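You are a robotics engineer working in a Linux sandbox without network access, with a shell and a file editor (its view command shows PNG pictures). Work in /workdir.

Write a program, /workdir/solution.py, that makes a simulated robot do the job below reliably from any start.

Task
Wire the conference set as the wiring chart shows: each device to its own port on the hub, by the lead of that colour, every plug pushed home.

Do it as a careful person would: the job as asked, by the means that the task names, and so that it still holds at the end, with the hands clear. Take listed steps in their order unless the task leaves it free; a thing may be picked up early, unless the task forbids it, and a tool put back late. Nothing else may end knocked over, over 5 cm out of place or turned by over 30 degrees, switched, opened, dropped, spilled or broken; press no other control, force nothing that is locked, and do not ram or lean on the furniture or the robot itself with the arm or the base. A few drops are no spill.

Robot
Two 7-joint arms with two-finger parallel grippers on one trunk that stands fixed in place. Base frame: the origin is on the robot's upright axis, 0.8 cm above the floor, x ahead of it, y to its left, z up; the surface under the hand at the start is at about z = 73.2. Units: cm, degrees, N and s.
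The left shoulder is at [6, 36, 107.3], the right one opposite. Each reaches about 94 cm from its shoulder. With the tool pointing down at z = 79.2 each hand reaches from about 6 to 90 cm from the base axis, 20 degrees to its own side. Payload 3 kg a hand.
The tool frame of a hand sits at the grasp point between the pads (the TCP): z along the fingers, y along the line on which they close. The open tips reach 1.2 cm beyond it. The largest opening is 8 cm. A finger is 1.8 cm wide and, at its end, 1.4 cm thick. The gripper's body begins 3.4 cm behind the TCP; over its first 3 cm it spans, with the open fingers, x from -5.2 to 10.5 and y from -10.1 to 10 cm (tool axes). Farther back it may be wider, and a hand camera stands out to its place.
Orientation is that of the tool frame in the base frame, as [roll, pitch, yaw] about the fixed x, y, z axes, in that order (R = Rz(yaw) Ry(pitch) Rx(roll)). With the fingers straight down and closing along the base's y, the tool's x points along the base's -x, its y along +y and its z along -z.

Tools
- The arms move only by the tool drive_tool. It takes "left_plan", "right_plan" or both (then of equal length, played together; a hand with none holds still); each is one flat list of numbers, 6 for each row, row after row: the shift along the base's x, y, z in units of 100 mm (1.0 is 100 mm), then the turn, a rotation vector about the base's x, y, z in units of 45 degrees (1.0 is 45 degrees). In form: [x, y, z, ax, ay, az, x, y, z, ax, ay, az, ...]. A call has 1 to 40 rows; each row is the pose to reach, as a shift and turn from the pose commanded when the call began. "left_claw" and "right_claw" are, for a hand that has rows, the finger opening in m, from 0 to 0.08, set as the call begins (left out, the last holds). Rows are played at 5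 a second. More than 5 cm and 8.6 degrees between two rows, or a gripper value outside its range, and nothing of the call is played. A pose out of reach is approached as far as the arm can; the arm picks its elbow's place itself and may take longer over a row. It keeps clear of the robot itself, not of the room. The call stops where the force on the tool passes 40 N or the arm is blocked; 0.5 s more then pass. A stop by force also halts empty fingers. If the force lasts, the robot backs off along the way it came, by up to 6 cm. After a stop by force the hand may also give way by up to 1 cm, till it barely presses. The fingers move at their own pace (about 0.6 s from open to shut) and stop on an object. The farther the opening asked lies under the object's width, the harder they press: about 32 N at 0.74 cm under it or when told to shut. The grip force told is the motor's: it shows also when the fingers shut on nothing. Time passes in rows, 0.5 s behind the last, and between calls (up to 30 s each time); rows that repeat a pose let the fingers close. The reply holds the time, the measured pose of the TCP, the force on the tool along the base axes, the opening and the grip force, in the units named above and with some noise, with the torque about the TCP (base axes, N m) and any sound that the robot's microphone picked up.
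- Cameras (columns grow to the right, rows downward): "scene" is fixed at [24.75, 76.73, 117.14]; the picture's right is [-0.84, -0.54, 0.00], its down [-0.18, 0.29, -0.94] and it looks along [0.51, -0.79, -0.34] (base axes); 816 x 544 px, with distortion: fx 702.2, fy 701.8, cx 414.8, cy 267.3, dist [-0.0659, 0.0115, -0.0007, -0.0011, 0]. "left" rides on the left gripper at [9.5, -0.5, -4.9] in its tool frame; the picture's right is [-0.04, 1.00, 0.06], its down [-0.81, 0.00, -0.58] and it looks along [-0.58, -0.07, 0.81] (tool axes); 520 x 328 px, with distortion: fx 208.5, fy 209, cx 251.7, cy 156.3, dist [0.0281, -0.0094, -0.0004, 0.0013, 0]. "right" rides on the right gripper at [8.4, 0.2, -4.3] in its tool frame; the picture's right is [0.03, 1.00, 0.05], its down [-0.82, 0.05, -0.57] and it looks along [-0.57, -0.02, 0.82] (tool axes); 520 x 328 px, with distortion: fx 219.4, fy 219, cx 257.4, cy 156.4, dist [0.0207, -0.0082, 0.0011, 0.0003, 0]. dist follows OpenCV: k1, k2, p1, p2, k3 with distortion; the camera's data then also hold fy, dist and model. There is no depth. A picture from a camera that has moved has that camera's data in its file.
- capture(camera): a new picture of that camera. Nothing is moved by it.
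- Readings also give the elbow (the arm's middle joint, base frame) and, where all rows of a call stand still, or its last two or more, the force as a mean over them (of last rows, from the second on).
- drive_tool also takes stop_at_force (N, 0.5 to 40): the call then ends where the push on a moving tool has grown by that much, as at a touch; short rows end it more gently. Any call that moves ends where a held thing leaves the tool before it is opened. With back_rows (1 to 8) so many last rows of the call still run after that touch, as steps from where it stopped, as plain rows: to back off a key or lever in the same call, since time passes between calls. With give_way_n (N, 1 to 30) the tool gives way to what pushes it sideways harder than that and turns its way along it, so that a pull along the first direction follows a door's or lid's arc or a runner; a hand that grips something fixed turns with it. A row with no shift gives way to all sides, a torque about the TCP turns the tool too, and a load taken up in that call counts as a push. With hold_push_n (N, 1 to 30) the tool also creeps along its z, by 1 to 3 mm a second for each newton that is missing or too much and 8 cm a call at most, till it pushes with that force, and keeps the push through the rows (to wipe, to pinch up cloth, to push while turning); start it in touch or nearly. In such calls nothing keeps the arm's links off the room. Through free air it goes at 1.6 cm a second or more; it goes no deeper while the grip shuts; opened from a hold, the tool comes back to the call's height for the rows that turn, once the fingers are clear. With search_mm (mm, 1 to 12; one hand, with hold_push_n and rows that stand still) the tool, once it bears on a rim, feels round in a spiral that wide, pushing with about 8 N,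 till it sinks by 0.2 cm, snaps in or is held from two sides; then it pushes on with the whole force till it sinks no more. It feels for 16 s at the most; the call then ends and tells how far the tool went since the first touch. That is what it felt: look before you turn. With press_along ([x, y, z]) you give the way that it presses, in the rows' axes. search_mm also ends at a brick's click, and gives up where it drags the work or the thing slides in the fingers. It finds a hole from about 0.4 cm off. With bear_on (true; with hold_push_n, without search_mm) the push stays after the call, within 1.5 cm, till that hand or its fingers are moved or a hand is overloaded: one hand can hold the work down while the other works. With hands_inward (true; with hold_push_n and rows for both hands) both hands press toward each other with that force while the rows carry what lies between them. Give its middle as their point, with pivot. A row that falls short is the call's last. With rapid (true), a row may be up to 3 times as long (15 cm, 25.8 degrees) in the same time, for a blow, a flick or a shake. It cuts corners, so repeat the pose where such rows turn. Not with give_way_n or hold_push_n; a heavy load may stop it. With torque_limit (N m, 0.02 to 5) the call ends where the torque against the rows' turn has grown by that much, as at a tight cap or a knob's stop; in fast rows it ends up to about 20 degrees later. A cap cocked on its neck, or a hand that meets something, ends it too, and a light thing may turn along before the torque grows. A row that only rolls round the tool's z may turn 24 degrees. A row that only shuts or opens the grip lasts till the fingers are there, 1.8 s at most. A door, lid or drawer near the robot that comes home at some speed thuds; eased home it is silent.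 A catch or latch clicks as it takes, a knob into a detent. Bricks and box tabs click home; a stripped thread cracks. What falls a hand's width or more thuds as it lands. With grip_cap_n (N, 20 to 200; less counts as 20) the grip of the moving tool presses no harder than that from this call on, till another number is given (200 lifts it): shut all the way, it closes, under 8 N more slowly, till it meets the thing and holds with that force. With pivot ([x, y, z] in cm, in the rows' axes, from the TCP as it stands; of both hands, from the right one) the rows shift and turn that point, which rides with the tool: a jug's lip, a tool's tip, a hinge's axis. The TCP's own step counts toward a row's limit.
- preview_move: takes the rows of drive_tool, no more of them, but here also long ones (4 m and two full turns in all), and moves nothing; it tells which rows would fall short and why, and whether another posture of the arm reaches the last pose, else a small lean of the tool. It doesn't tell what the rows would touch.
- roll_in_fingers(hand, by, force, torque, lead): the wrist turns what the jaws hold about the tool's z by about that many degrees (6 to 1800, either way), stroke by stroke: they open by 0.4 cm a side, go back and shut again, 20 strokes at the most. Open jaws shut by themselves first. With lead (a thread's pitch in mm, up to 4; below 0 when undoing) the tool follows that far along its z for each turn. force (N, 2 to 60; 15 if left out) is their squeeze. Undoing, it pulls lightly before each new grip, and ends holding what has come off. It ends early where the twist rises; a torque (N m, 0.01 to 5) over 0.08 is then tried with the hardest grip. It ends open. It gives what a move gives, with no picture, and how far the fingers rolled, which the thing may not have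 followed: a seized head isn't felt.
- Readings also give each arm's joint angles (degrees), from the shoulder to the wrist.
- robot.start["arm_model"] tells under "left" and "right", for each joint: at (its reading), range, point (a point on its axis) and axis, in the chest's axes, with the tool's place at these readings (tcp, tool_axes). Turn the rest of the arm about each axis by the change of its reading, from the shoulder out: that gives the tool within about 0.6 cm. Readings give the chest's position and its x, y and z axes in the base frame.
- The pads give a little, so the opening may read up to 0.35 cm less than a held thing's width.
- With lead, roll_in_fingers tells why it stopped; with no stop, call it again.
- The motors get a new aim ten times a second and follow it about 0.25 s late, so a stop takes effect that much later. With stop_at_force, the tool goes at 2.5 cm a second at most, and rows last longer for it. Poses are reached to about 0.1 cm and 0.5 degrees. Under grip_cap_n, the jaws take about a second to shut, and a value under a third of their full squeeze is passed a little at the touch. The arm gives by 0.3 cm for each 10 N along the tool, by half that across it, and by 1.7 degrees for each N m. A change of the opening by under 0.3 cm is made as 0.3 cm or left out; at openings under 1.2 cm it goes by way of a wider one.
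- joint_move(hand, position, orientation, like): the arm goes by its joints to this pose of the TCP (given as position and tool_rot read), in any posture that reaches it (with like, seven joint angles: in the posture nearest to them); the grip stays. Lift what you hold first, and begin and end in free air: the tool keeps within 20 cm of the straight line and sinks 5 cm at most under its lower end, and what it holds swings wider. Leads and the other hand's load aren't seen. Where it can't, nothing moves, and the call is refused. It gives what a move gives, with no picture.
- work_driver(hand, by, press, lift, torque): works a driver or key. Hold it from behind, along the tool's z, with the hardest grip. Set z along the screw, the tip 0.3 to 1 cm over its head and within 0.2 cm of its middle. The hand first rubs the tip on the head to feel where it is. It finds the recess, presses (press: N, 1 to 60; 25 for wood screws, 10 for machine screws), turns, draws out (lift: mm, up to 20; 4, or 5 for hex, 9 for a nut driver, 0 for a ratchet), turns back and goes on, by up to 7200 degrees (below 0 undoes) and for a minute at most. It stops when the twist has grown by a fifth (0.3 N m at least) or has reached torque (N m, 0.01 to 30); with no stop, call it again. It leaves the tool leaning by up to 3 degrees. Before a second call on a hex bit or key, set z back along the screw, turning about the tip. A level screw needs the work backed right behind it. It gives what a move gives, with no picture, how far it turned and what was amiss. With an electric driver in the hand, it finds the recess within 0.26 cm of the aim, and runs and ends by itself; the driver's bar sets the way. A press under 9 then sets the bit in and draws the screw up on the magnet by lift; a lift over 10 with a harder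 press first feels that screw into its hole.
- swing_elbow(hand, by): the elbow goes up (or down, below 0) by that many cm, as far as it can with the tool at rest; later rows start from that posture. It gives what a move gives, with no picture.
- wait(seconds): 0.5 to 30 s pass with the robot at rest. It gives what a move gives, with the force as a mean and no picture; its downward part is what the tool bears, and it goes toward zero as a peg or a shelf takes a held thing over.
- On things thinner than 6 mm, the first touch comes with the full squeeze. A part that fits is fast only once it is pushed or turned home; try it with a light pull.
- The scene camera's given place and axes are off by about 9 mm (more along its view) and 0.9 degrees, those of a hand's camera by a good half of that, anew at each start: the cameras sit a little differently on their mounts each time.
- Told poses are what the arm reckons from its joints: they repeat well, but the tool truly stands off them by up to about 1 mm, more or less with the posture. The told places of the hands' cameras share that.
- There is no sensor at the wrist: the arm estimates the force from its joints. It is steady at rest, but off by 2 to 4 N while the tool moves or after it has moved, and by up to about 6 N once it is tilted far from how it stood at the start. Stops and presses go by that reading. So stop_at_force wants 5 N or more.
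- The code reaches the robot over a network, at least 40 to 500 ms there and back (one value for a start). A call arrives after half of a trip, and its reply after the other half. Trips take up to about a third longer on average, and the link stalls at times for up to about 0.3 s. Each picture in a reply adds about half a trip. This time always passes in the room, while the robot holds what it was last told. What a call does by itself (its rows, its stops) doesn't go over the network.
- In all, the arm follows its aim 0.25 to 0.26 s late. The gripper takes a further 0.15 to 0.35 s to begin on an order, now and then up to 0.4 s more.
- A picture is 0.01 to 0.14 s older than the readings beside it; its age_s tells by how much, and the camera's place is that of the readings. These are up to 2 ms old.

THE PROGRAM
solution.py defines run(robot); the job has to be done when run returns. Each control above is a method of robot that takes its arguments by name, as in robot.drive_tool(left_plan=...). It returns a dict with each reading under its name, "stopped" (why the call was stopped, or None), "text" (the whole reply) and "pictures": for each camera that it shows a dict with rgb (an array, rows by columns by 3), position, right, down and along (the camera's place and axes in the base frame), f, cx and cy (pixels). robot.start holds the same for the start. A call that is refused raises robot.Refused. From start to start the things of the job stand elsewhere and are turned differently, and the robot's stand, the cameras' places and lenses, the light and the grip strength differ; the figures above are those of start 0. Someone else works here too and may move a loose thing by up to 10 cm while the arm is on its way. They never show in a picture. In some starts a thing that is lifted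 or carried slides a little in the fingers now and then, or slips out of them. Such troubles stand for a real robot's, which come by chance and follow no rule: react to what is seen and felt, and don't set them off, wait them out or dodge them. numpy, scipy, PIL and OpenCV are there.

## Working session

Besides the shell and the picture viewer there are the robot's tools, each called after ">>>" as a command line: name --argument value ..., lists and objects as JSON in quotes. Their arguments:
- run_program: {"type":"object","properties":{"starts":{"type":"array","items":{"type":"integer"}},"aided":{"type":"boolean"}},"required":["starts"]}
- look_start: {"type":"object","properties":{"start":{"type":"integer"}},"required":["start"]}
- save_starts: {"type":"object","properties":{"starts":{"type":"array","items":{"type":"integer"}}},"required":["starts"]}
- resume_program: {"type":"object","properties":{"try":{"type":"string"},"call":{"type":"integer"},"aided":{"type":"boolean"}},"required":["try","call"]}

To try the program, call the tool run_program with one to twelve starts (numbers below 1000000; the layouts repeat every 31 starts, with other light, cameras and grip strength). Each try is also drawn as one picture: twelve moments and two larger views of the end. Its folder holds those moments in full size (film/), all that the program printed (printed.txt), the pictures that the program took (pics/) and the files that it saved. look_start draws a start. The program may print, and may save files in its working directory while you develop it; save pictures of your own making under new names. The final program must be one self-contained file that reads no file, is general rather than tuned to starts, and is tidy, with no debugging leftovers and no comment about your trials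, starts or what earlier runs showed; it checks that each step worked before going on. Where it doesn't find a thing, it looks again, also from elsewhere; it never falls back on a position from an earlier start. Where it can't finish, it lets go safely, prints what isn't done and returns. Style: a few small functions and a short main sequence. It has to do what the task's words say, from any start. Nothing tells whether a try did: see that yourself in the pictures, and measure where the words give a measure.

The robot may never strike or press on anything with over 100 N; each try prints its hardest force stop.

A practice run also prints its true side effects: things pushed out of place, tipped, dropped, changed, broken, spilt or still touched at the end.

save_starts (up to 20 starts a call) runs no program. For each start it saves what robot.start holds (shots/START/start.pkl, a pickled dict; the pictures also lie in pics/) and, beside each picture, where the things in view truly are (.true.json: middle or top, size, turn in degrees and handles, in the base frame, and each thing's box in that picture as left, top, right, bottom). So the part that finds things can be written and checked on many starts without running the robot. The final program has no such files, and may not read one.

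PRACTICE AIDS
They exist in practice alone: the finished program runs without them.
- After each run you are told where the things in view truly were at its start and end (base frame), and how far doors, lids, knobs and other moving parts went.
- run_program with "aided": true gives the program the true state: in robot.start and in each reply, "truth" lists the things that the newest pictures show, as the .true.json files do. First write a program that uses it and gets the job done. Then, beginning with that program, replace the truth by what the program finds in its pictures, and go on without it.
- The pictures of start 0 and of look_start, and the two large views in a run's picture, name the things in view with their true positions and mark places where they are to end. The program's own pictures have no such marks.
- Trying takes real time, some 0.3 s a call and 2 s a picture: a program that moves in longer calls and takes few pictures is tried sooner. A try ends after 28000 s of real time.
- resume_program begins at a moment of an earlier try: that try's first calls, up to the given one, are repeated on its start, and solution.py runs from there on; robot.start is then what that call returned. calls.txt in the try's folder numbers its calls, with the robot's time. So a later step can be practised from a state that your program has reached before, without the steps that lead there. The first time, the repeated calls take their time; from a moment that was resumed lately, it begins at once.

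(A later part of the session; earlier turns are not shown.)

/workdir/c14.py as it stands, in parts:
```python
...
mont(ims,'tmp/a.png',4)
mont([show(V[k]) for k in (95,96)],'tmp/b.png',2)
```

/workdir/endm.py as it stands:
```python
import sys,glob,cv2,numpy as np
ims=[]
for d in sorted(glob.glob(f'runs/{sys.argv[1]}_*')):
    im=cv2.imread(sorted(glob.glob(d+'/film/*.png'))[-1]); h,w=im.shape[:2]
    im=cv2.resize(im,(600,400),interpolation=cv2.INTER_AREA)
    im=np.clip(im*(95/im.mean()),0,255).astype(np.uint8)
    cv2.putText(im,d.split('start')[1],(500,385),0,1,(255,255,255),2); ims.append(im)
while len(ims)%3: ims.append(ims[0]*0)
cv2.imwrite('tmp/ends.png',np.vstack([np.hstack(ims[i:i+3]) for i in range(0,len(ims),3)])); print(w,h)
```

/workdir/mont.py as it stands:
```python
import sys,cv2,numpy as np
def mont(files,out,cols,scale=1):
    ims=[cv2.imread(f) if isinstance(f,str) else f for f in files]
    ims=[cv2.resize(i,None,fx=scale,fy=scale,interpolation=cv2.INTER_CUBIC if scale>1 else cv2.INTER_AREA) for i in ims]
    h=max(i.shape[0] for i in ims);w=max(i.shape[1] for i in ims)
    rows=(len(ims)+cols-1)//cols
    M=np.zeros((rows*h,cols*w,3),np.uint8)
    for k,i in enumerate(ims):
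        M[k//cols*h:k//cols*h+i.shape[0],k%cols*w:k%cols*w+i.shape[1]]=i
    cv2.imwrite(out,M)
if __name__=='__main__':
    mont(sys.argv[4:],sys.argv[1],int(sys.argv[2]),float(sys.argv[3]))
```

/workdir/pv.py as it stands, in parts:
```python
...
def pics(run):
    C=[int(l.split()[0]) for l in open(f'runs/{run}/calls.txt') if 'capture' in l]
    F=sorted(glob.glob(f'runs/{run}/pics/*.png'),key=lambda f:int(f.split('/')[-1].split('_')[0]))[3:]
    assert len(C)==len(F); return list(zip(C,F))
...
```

```bash
cd /workdir; cp solution.py tmp/final_v2.py; rm -rf src_v7; cp -r src src_v7; ls runs/057_start158; cat ends.py; head -c 700 tmp/e041.txt; echo; python3 endm.py 057; head -3 runs/057_start158/calls.txt | cut -c1-300
```

```text
calls.txt
film
film.png
pics
printed.txt
solution.py
"""depths from the run replies: line = start | table yaw | hub plugs bk ye bl rd | device plugs bk ye bl rd | boxes (name x y yaw)"""
import sys, numpy as np
TIP=dict(k=1.0,y=1.3,b=.9,r=.9)
def ax(yaw): a=np.radians(yaw+90); return np.array([np.cos(a),np.sin(a)]),np.array([-np.sin(a),np.cos(a)])
for line in open(sys.argv[1]):
    s,yaw,hub,dev,box=line.split('|'); A,L=ax(float(yaw))
    H=dict(zip('kybr',np.array(hub.split(),float).reshape(4,2))); D=dict(zip('kybr',np.array(dev.split(),float).reshape(4,2)))
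    B={b.split()[0]:np.array(b.split()[1:],float) for b in box.split(',')}
    sq=[b for b in B.values() if abs(b[2]-float(yaw))<1.5]
    if len(sq)>1:
        d=max((p[:2]-q[:2] for p in sq for q in sq),key=lambda d:d@L)
        if d@L>25: L=d/np.linalg.norm(d); A=np.array([L[1],-L[0]])
    rail=np.mean([b[:2]@A for b in sq]); out=s+' dev:'
    for c in 'kybr':
        if c in B: a,l=ax(B[c][2]); out+=' %s %.2f '%(c,(D[c]-B[c][:2])@a+7+(1-TIP[c])/2)
        else: out+=' %s~%.2f '%(c,D[c]@A-rail+7+(1-TIP[c])/2)
    out+='| hub vs rail:'+''.join(' %.2f'%(H[c]@A-rail+7+(1-TIP[c])/2) for c in 'kybr')
    out+=' | pitch'+''.join(' %.1f'%((H[a]-H[b])@L) for a,b in ('ky','yb','br'))
    print(out)
136|-86|73.0 23.8 73.7 18.4 73.8 13.1 74.2 7.6|71.2 48.1 72.3 35.9 75.3 -4.9 76.2 -18.3|k 78.2 48.6 -86,y 79.2 36.4 -86,r 83.4 -17.8 -86
137|-78|71.5 20.2 73.0 14.9 73.9 9.6 75.0 4.2|65.7 47.9 69.3 31.7 77.6 -7.8 80.4 -20.6|k 72.6 49.4 -78,y 76.1 33.1 -78
138|-102|77.2 -2.4 76.3 -7.7 74.9 -13.0 73.8 -18.3|83.0 24.7 79.9 9.4 71.4 -29.7 68.0 -45.7|r 74.9 -47.2 -102,b 78.3 -31.2 -102,k 89.9 23.2 -102
139|-88|76.0 7.2 76.5 1.8 76.4 -3.6 76.7 -9.1|74.9 32.9 75.6 19.1 77.2 -20.7 77.1 -34.9|k 82.0 33.2 -88,r 84.0 -36.6 -103,y 82.6 19.4 -88
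140|-91|74.5 4.7 74.4 -0.8 74.1 -6.2 74.1 -11.6|74.9 28.7 74.8 16.2 73.7 -24.2 73.5 -39.0|r 80.6 -39.1 -91,k 82.0 28.6 -91,b 80.9 -24.4 -91
141|-85|72.0 29.3 72.
640 400
1 2.4 s drive_tool
2 5.1 s drive_tool
3 6.2 s drive_tool
```

View /workdir/tmp/ends.png

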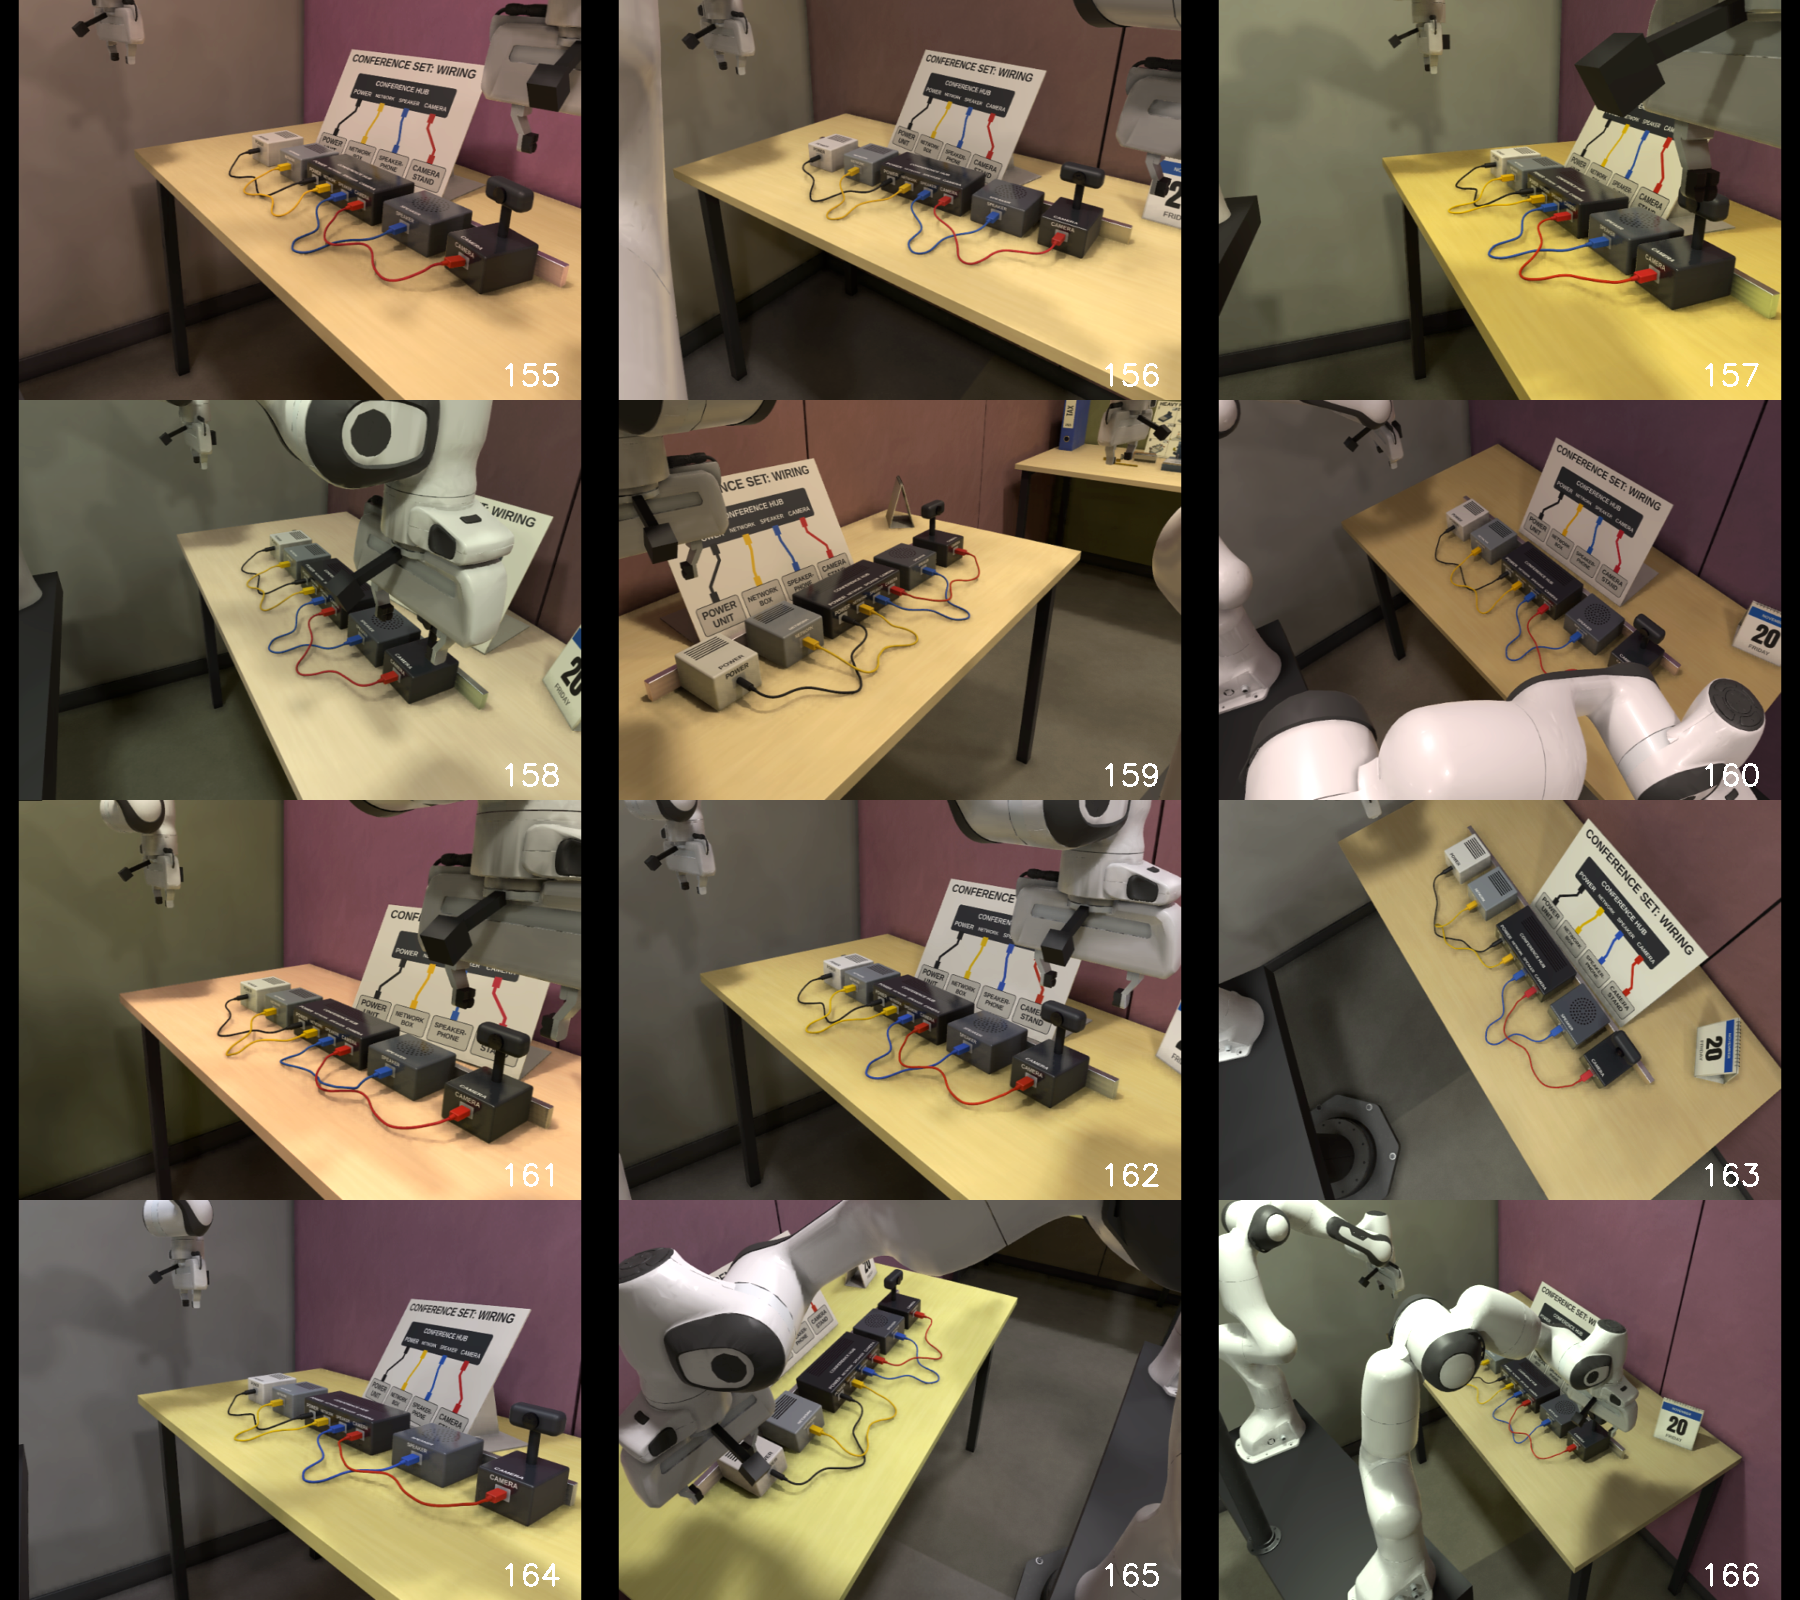

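```bash
cd /workdir; cat > tmp/e057.txt <<'E'
155|-100|80.7 9.7 79.9 4.3 78.8 -1.0 77.9 -6.4|85.2 35.4 82.8 20.3 75.8 -18.1 72.7 -31.3|r 79.4 -33.9 -110,b 82.7 -19.4 -100,k 92.2 34.2 -100
156|-83|77.0 15.9 77.8 10.6 78.2 5.2 78.9 -0.2|74.1 40.5 75.9 26.7 80.3 -11.7 81.9 -25.3|k 81.1 41.4 -83,y 82.8 27.5 -83,r 89.0 -24.4 -83
157|-86|74.8 25.8 75.4 20.3 75.6 15.0 76.1 9.5|73.2 49.1 74.2 36.8 77.1 -3.1 78.0 -15.5|k 80.2 49.6 -86,y 81.1 37.4 -86
158|-92|74.9 6.8 74.8 1.4 74.4 -4.1 74.2 -9.5|75.7 30.3 75.5 18.0 73.7 -21.8 73.2 -34.5|r 80.4 -34.8 -92,k 82.8 30.2 -92,b 80.9 -22.0 -92,y 82.3 17.8 -92
159|-77|73.2 28.0 74.6 22.8 75.7 17.5 77.0 12.2|67.3 52.7 71.0 38.3 80.0 -0.5 83.6 -15.6|k 74.3 54.3 -77,y 77.7 39.8 -77
160|-82|76.8 24.7 77.8 19.3 78.3 13.9 79.1 8.5|73.1 50.4 75.1 37.5 80.8 -3.6 82.8 -17.9|k 80.2 51.4 -82,y 82.0 38.5 -82
161|-88|75.6 5.8 76.1 0.3 76.1 -5.1 76.3 -10.4|74.6 30.6 75.4 16.8 76.6 -21.7 77.4 -37.8|r 84.4 -37.6 -88,k 81.7 30.9 -88,y 82.3 17.1 -88
162|-100|79.3 1.9 78.5 -3.6 77.4 -8.9 76.5 -14.3|82.9 23.8 81.3 12.8 74.6 -25.8 72.0 -40.8|r 79.1 -42.0 -100,b 81.6 -27.0 -100
163|-81|80.3 26.4 81.2 21.1 81.9 15.7 82.9 10.3|76.0 52.9 78.4 39.5 84.7 -1.4 86.8 -14.3|k 83.0 54.1 -81,y 85.1 40.6 -81
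164|-87|73.6 25.0 74.2 19.5 74.3 14.1 74.6 8.7|72.1 51.9 73.2 38.0 75.4 -5.8 76.3 -22.3|k 79.3 52.4 -87,y 80.0 38.4 -87,r 83.3 -21.9 -87
165|-83|74.0 25.6 74.8 20.2 75.2 14.8 75.8 9.4|71.1 51.1 72.8 37.7 77.2 -2.9 78.6 -15.6|k 78.0 51.9 -83,y 79.6 38.5 -83
166|-101|76.7 2.2 75.7 -3.1 74.5 -8.4 73.3 -13.7|81.9 28.7 79.2 13.7 71.0 -25.1 68.3 -38.5|r 75.3 -39.9 -101,b 78.0 -26.5 -101,k 88.9 27.3 -101
E
python3 ends.py tmp/e057.txt; cat pv.py; for s in 158 161 163; do python3 - <<E
L=[l.split() for l in open('/workdir/runs/057_start$s/calls.txt')]
caps=[i for i,l in enumerate(L) if l[3]=='capture']
print($s,[(L[a][0],L[a][1],b-a) for a,b in zip(caps,caps[1:]) if b-a>22 and float(L[a][1])>330], [l for l in L if len(l)>4][:5])
E
done
```

```text
155 dev: k -0.10  y~0.02  b 0.03  r -0.14 | hub vs rail: -0.05 -0.04 -0.00 0.05 | pitch 5.5 5.4 5.5
156 dev: k -0.06  y -0.10  b~-0.08  r -0.11 | hub vs rail: -0.12 -0.11 -0.15 -0.10 | pitch 5.4 5.4 5.4
157 dev: k -0.02  y -0.08  b~0.26  r~0.29 | hub vs rail: -0.07 -0.01 0.02 0.14 | pitch 5.5 5.3 5.5
158 dev: k -0.10  y 0.05  b -0.15  r -0.16 | hub vs rail: -0.03 -0.08 -0.07 -0.08 | pitch 5.4 5.5 5.4
159 dev: k -0.18  y -0.02  b~0.25  r~0.36 | hub vs rail: -0.01 0.03 0.11 0.18 | pitch 5.4 5.4 5.5
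160 dev: k -0.17  y -0.12  b~-0.00  r~-0.01 | hub vs rail: -0.08 0.01 -0.04 -0.00 | pitch 5.5 5.4 5.5
161 dev: k -0.11  y -0.06  b~-0.14  r 0.05 | hub vs rail: -0.10 0.03 0.02 0.01 | pitch 5.5 5.4 5.3
162 dev: k~-0.61  y~-0.43  b -0.05  r -0.15 | hub vs rail: -0.35 -0.34 -0.30 -0.25 | pitch 5.6 5.4 5.5
163 dev: k -0.10  y 0.06  b~0.07  r~0.12 | hub vs rail: 0.02 -0.07 -0.02 0.12 | pitch 5.4 5.4 5.5
164 dev: k -0.22  y 0.04  b~0.04  r 0.04 | hub vs rail: -0.15 0.01 0.02 0.03 | pitch 5.5 5.4 5.4
165 dev: k 0.05  y 0.00  b~-0.40  r~-0.56 | hub vs rail: -0.15 -0.17 -0.23 -0.29 | pitch 5.5 5.4 5.4
166 dev: k -0.14  y~0.04  b -0.09  r -0.09 | hub vs rail: 0.03 -0.05 0.02 -0.10 | pitch 5.4 5.4 5.4
# pv.py run lastcall count
import sys,glob,cv2,numpy as np
from mont import mont
def pics(run):
    C=[int(l.split()[0]) for l in open(f'runs/{run}/calls.txt') if 'capture' in l]
    F=sorted(glob.glob(f'runs/{run}/pics/*.png'),key=lambda f:int(f.split('/')[-1].split('_')[0]))[3:]
    assert len(C)==len(F); return list(zip(C,F))
if __name__=='__main__':
    ims=[]
    for c,f in [p for p in pics(sys.argv[1]) if p[0]<=int(sys.argv[2])][-int(sys.argv[3]):]:
        im=cv2.imread(f)[::-1,::-1]
        im=np.clip(im*(170/np.percentile(im.max(2),70)),0,255).astype(np.uint8).copy(); cv2.putText(im,str(c)+f.split('_')[-1][:-4],(5,320),0,.6,(255,255,255),2); ims.append(im)
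    mont(ims,'tmp/a.png',min(3,len(ims)))
158 [('227', '347.1', 30), ('464', '851.0', 40), ('543', '986.6', 32)] []
161 [('207', '366.6', 36), ('671', '1463.1', 30)] []
163 [] []
```

```bash
cd /workdir; cmp solution.py tmp/final_v2.py && echo same; python3 - <<'E'
from pv import *
for s in (158,161,163):
    L=[l.split() for l in open(f'runs/057_start{s}/calls.txt')]
    T={int(l[0]):l[1] for l in L}
    P=pics(f'057_start{s}')
    print(s,' '.join(f"{c}{f.split('_')[-1][0]}" for c,f in P[44:]))
E
```

```text
same
158 261r 263r 266l 268l 271l 287l 289l 292r 294r 298l 315l 317l 321r 323r 327l 334l 354l 356l 359r 361r 365l 372l 390l 392l 395r 397r 400r 417r 419r 422l 424l 428r 445r 449r 452l 454l 457l 464l 504l 506l 509r 511r 514r 526r 528r 531l 533l 536l 543l 575l 577l 598l 600l 602l 604l 607r 609r 613l 620l 640l 642l 645r 647r 650r 666r 668r 671l 673l 677r 684r 702r 704r 708l 710l 714r 721r 742r 744r 747l 749l 753r 770r 772r 775l 777l 781r 788r 806r 808r 811l 813l 817r 824r 841r 843r 846l 848l
161 247r 249r 252l 254l 257l 274l 276l 279r 281r 283r 285r 287r 290l 292l 296r 313r 315r 318l 320l 323l 330l 349l 353l 356r 358r 362l 369l 387l 389l 392r 394r 397r 414r 416r 419l 421l 436r 438r 441l 443l 447r 463r 465r 468l 470l 473l 480l 499l 501l 504r 506r 510l 517l 537l 539l 542r 544r 546r 548r 550r 553l 555l 559r 575r 577r 580l 582l 584l 586l 589r 591r 593r 596r 613r 617r 620l 622l 624l 626l 629r 631r 633r 636r 653r 655r 658l 660l 664r 671r 701r 703r 719r 721r 723r 725r 728l 730l 734r 741r 760r 762r 765l 767l 771r 778r 795r 797r 800l 802l 806r 824r 826r 829l 831l 835r 842r 860r 862r 865l 867l 871r 878r 895r 897r 900l 902l
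163 254r 257l 259l 261l 264l 280l 282l 284l 287r 302l 304l 306l 309r 313l 330l 332l 334l 337r 341l 348l 368l 370l 372l 375r 379l 386l 405l 407l 409l 412r 415r 432r 435l 437l 439l 443r 455r 458l 460l 462l 465l 472l 491l 493l 495l 498r 502l 514l 516l 518l 521r 525l 533l 554l 556l 558l 561r 565l 576l 578l 580l 583r 587l 604l 606l 608l 611r 614r 626r 629l 631l 633l 636l 643l 660l 662l 664l 667r 670r 677r 693r 696l 698l 700l 703l 719l 721l 723l 726r 729r 747r 750l 752l 754l 758r 770r 774l 776l 778l 781l 788l 806l 808l 810l 813r 827r 830l 832l 834l 838r 845r 863r 866l 868l 870l
```

```bash
cd /workdir; python3 - <<'E'
from pv import *
ims=[]
for s in (162,165):
    for c,f in pics(f'057_start{s}')[-4:]:
        im=cv2.imread(f)[::-1,::-1]
        im=np.clip(im*(170/np.percentile(im.max(2),70)),0,255).astype(np.uint8)[40:220,60:460].copy()
        im=cv2.resize(im,None,fx=2,fy=2,interpolation=cv2.INTER_CUBIC); cv2.putText(im,f'{s} {c}',(5,350),0,.8,(255,255,255),2); ims.append(im)
mont(ims,'tmp/b.png',2)
E
```

```text
(no output)
```

View /workdir/tmp/b.png

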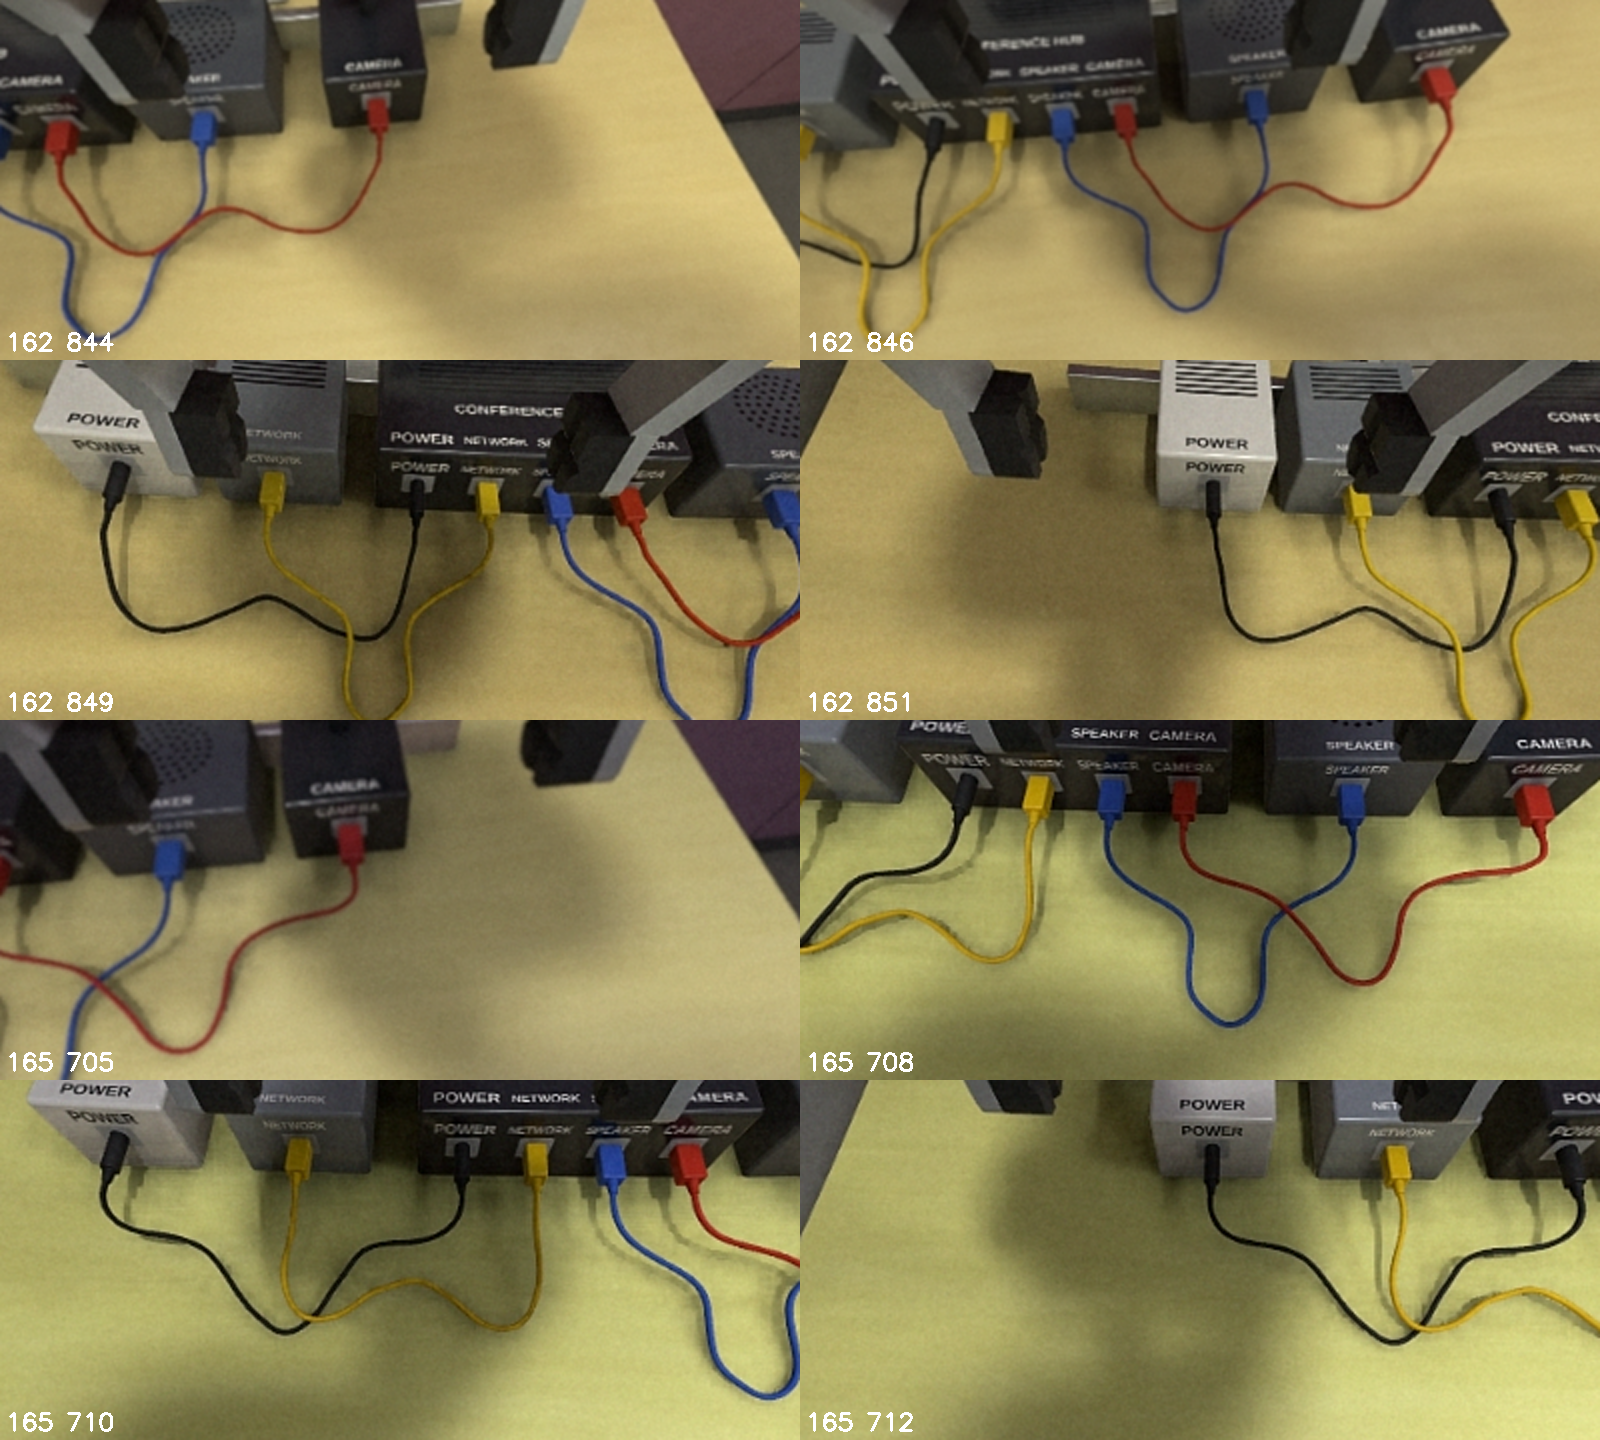

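```bash
cd /workdir; python3 - <<'E'
from pv import *
ims=[]
for s,cs in ((158,(457,536,543)),(161,(636,664,671)),(163,(502,565,587))):
    P=dict(pics(f'057_start{s}'))
    for c in cs:
        im=cv2.imread(P[c])[::-1,::-1]
        im=np.clip(im*(170/np.percentile(im.max(2),70)),0,255).astype(np.uint8).copy(); cv2.putText(im,f'{s} {c}',(5,320),0,.6,(255,255,255),2); ims.append(im)
mont(ims,'tmp/b.png',3)
E
sed -n '500,514p;563,576p' runs/057_start163/calls.txt | tr '\n' ';'
```

```text
500 824.5 s drive_tool;501 826.9 s drive_tool;502 826.9 s capture;503 828.4 s drive_tool;504 830.5 s drive_tool;505 832.3 s drive_tool;506 833.6 s drive_tool;507 835.4 s drive_tool;508 837.7 s drive_tool;509 840.7 s drive_tool;510 842.0 s drive_tool;511 843.4 s drive_tool;512 845.0 s drive_tool;513 849.4 s drive_tool;514 849.5 s capture;563 938.2 s drive_tool;564 940.7 s drive_tool;565 940.8 s capture;566 942.2 s drive_tool;567 944.4 s drive_tool;568 946.1 s drive_tool;569 947.5 s drive_tool;570 949.2 s drive_tool;571 950.8 s drive_tool;572 952.0 s drive_tool;573 953.0 s drive_tool;574 953.9 s drive_tool;575 958.1 s drive_tool;576 958.1 s capture;
```

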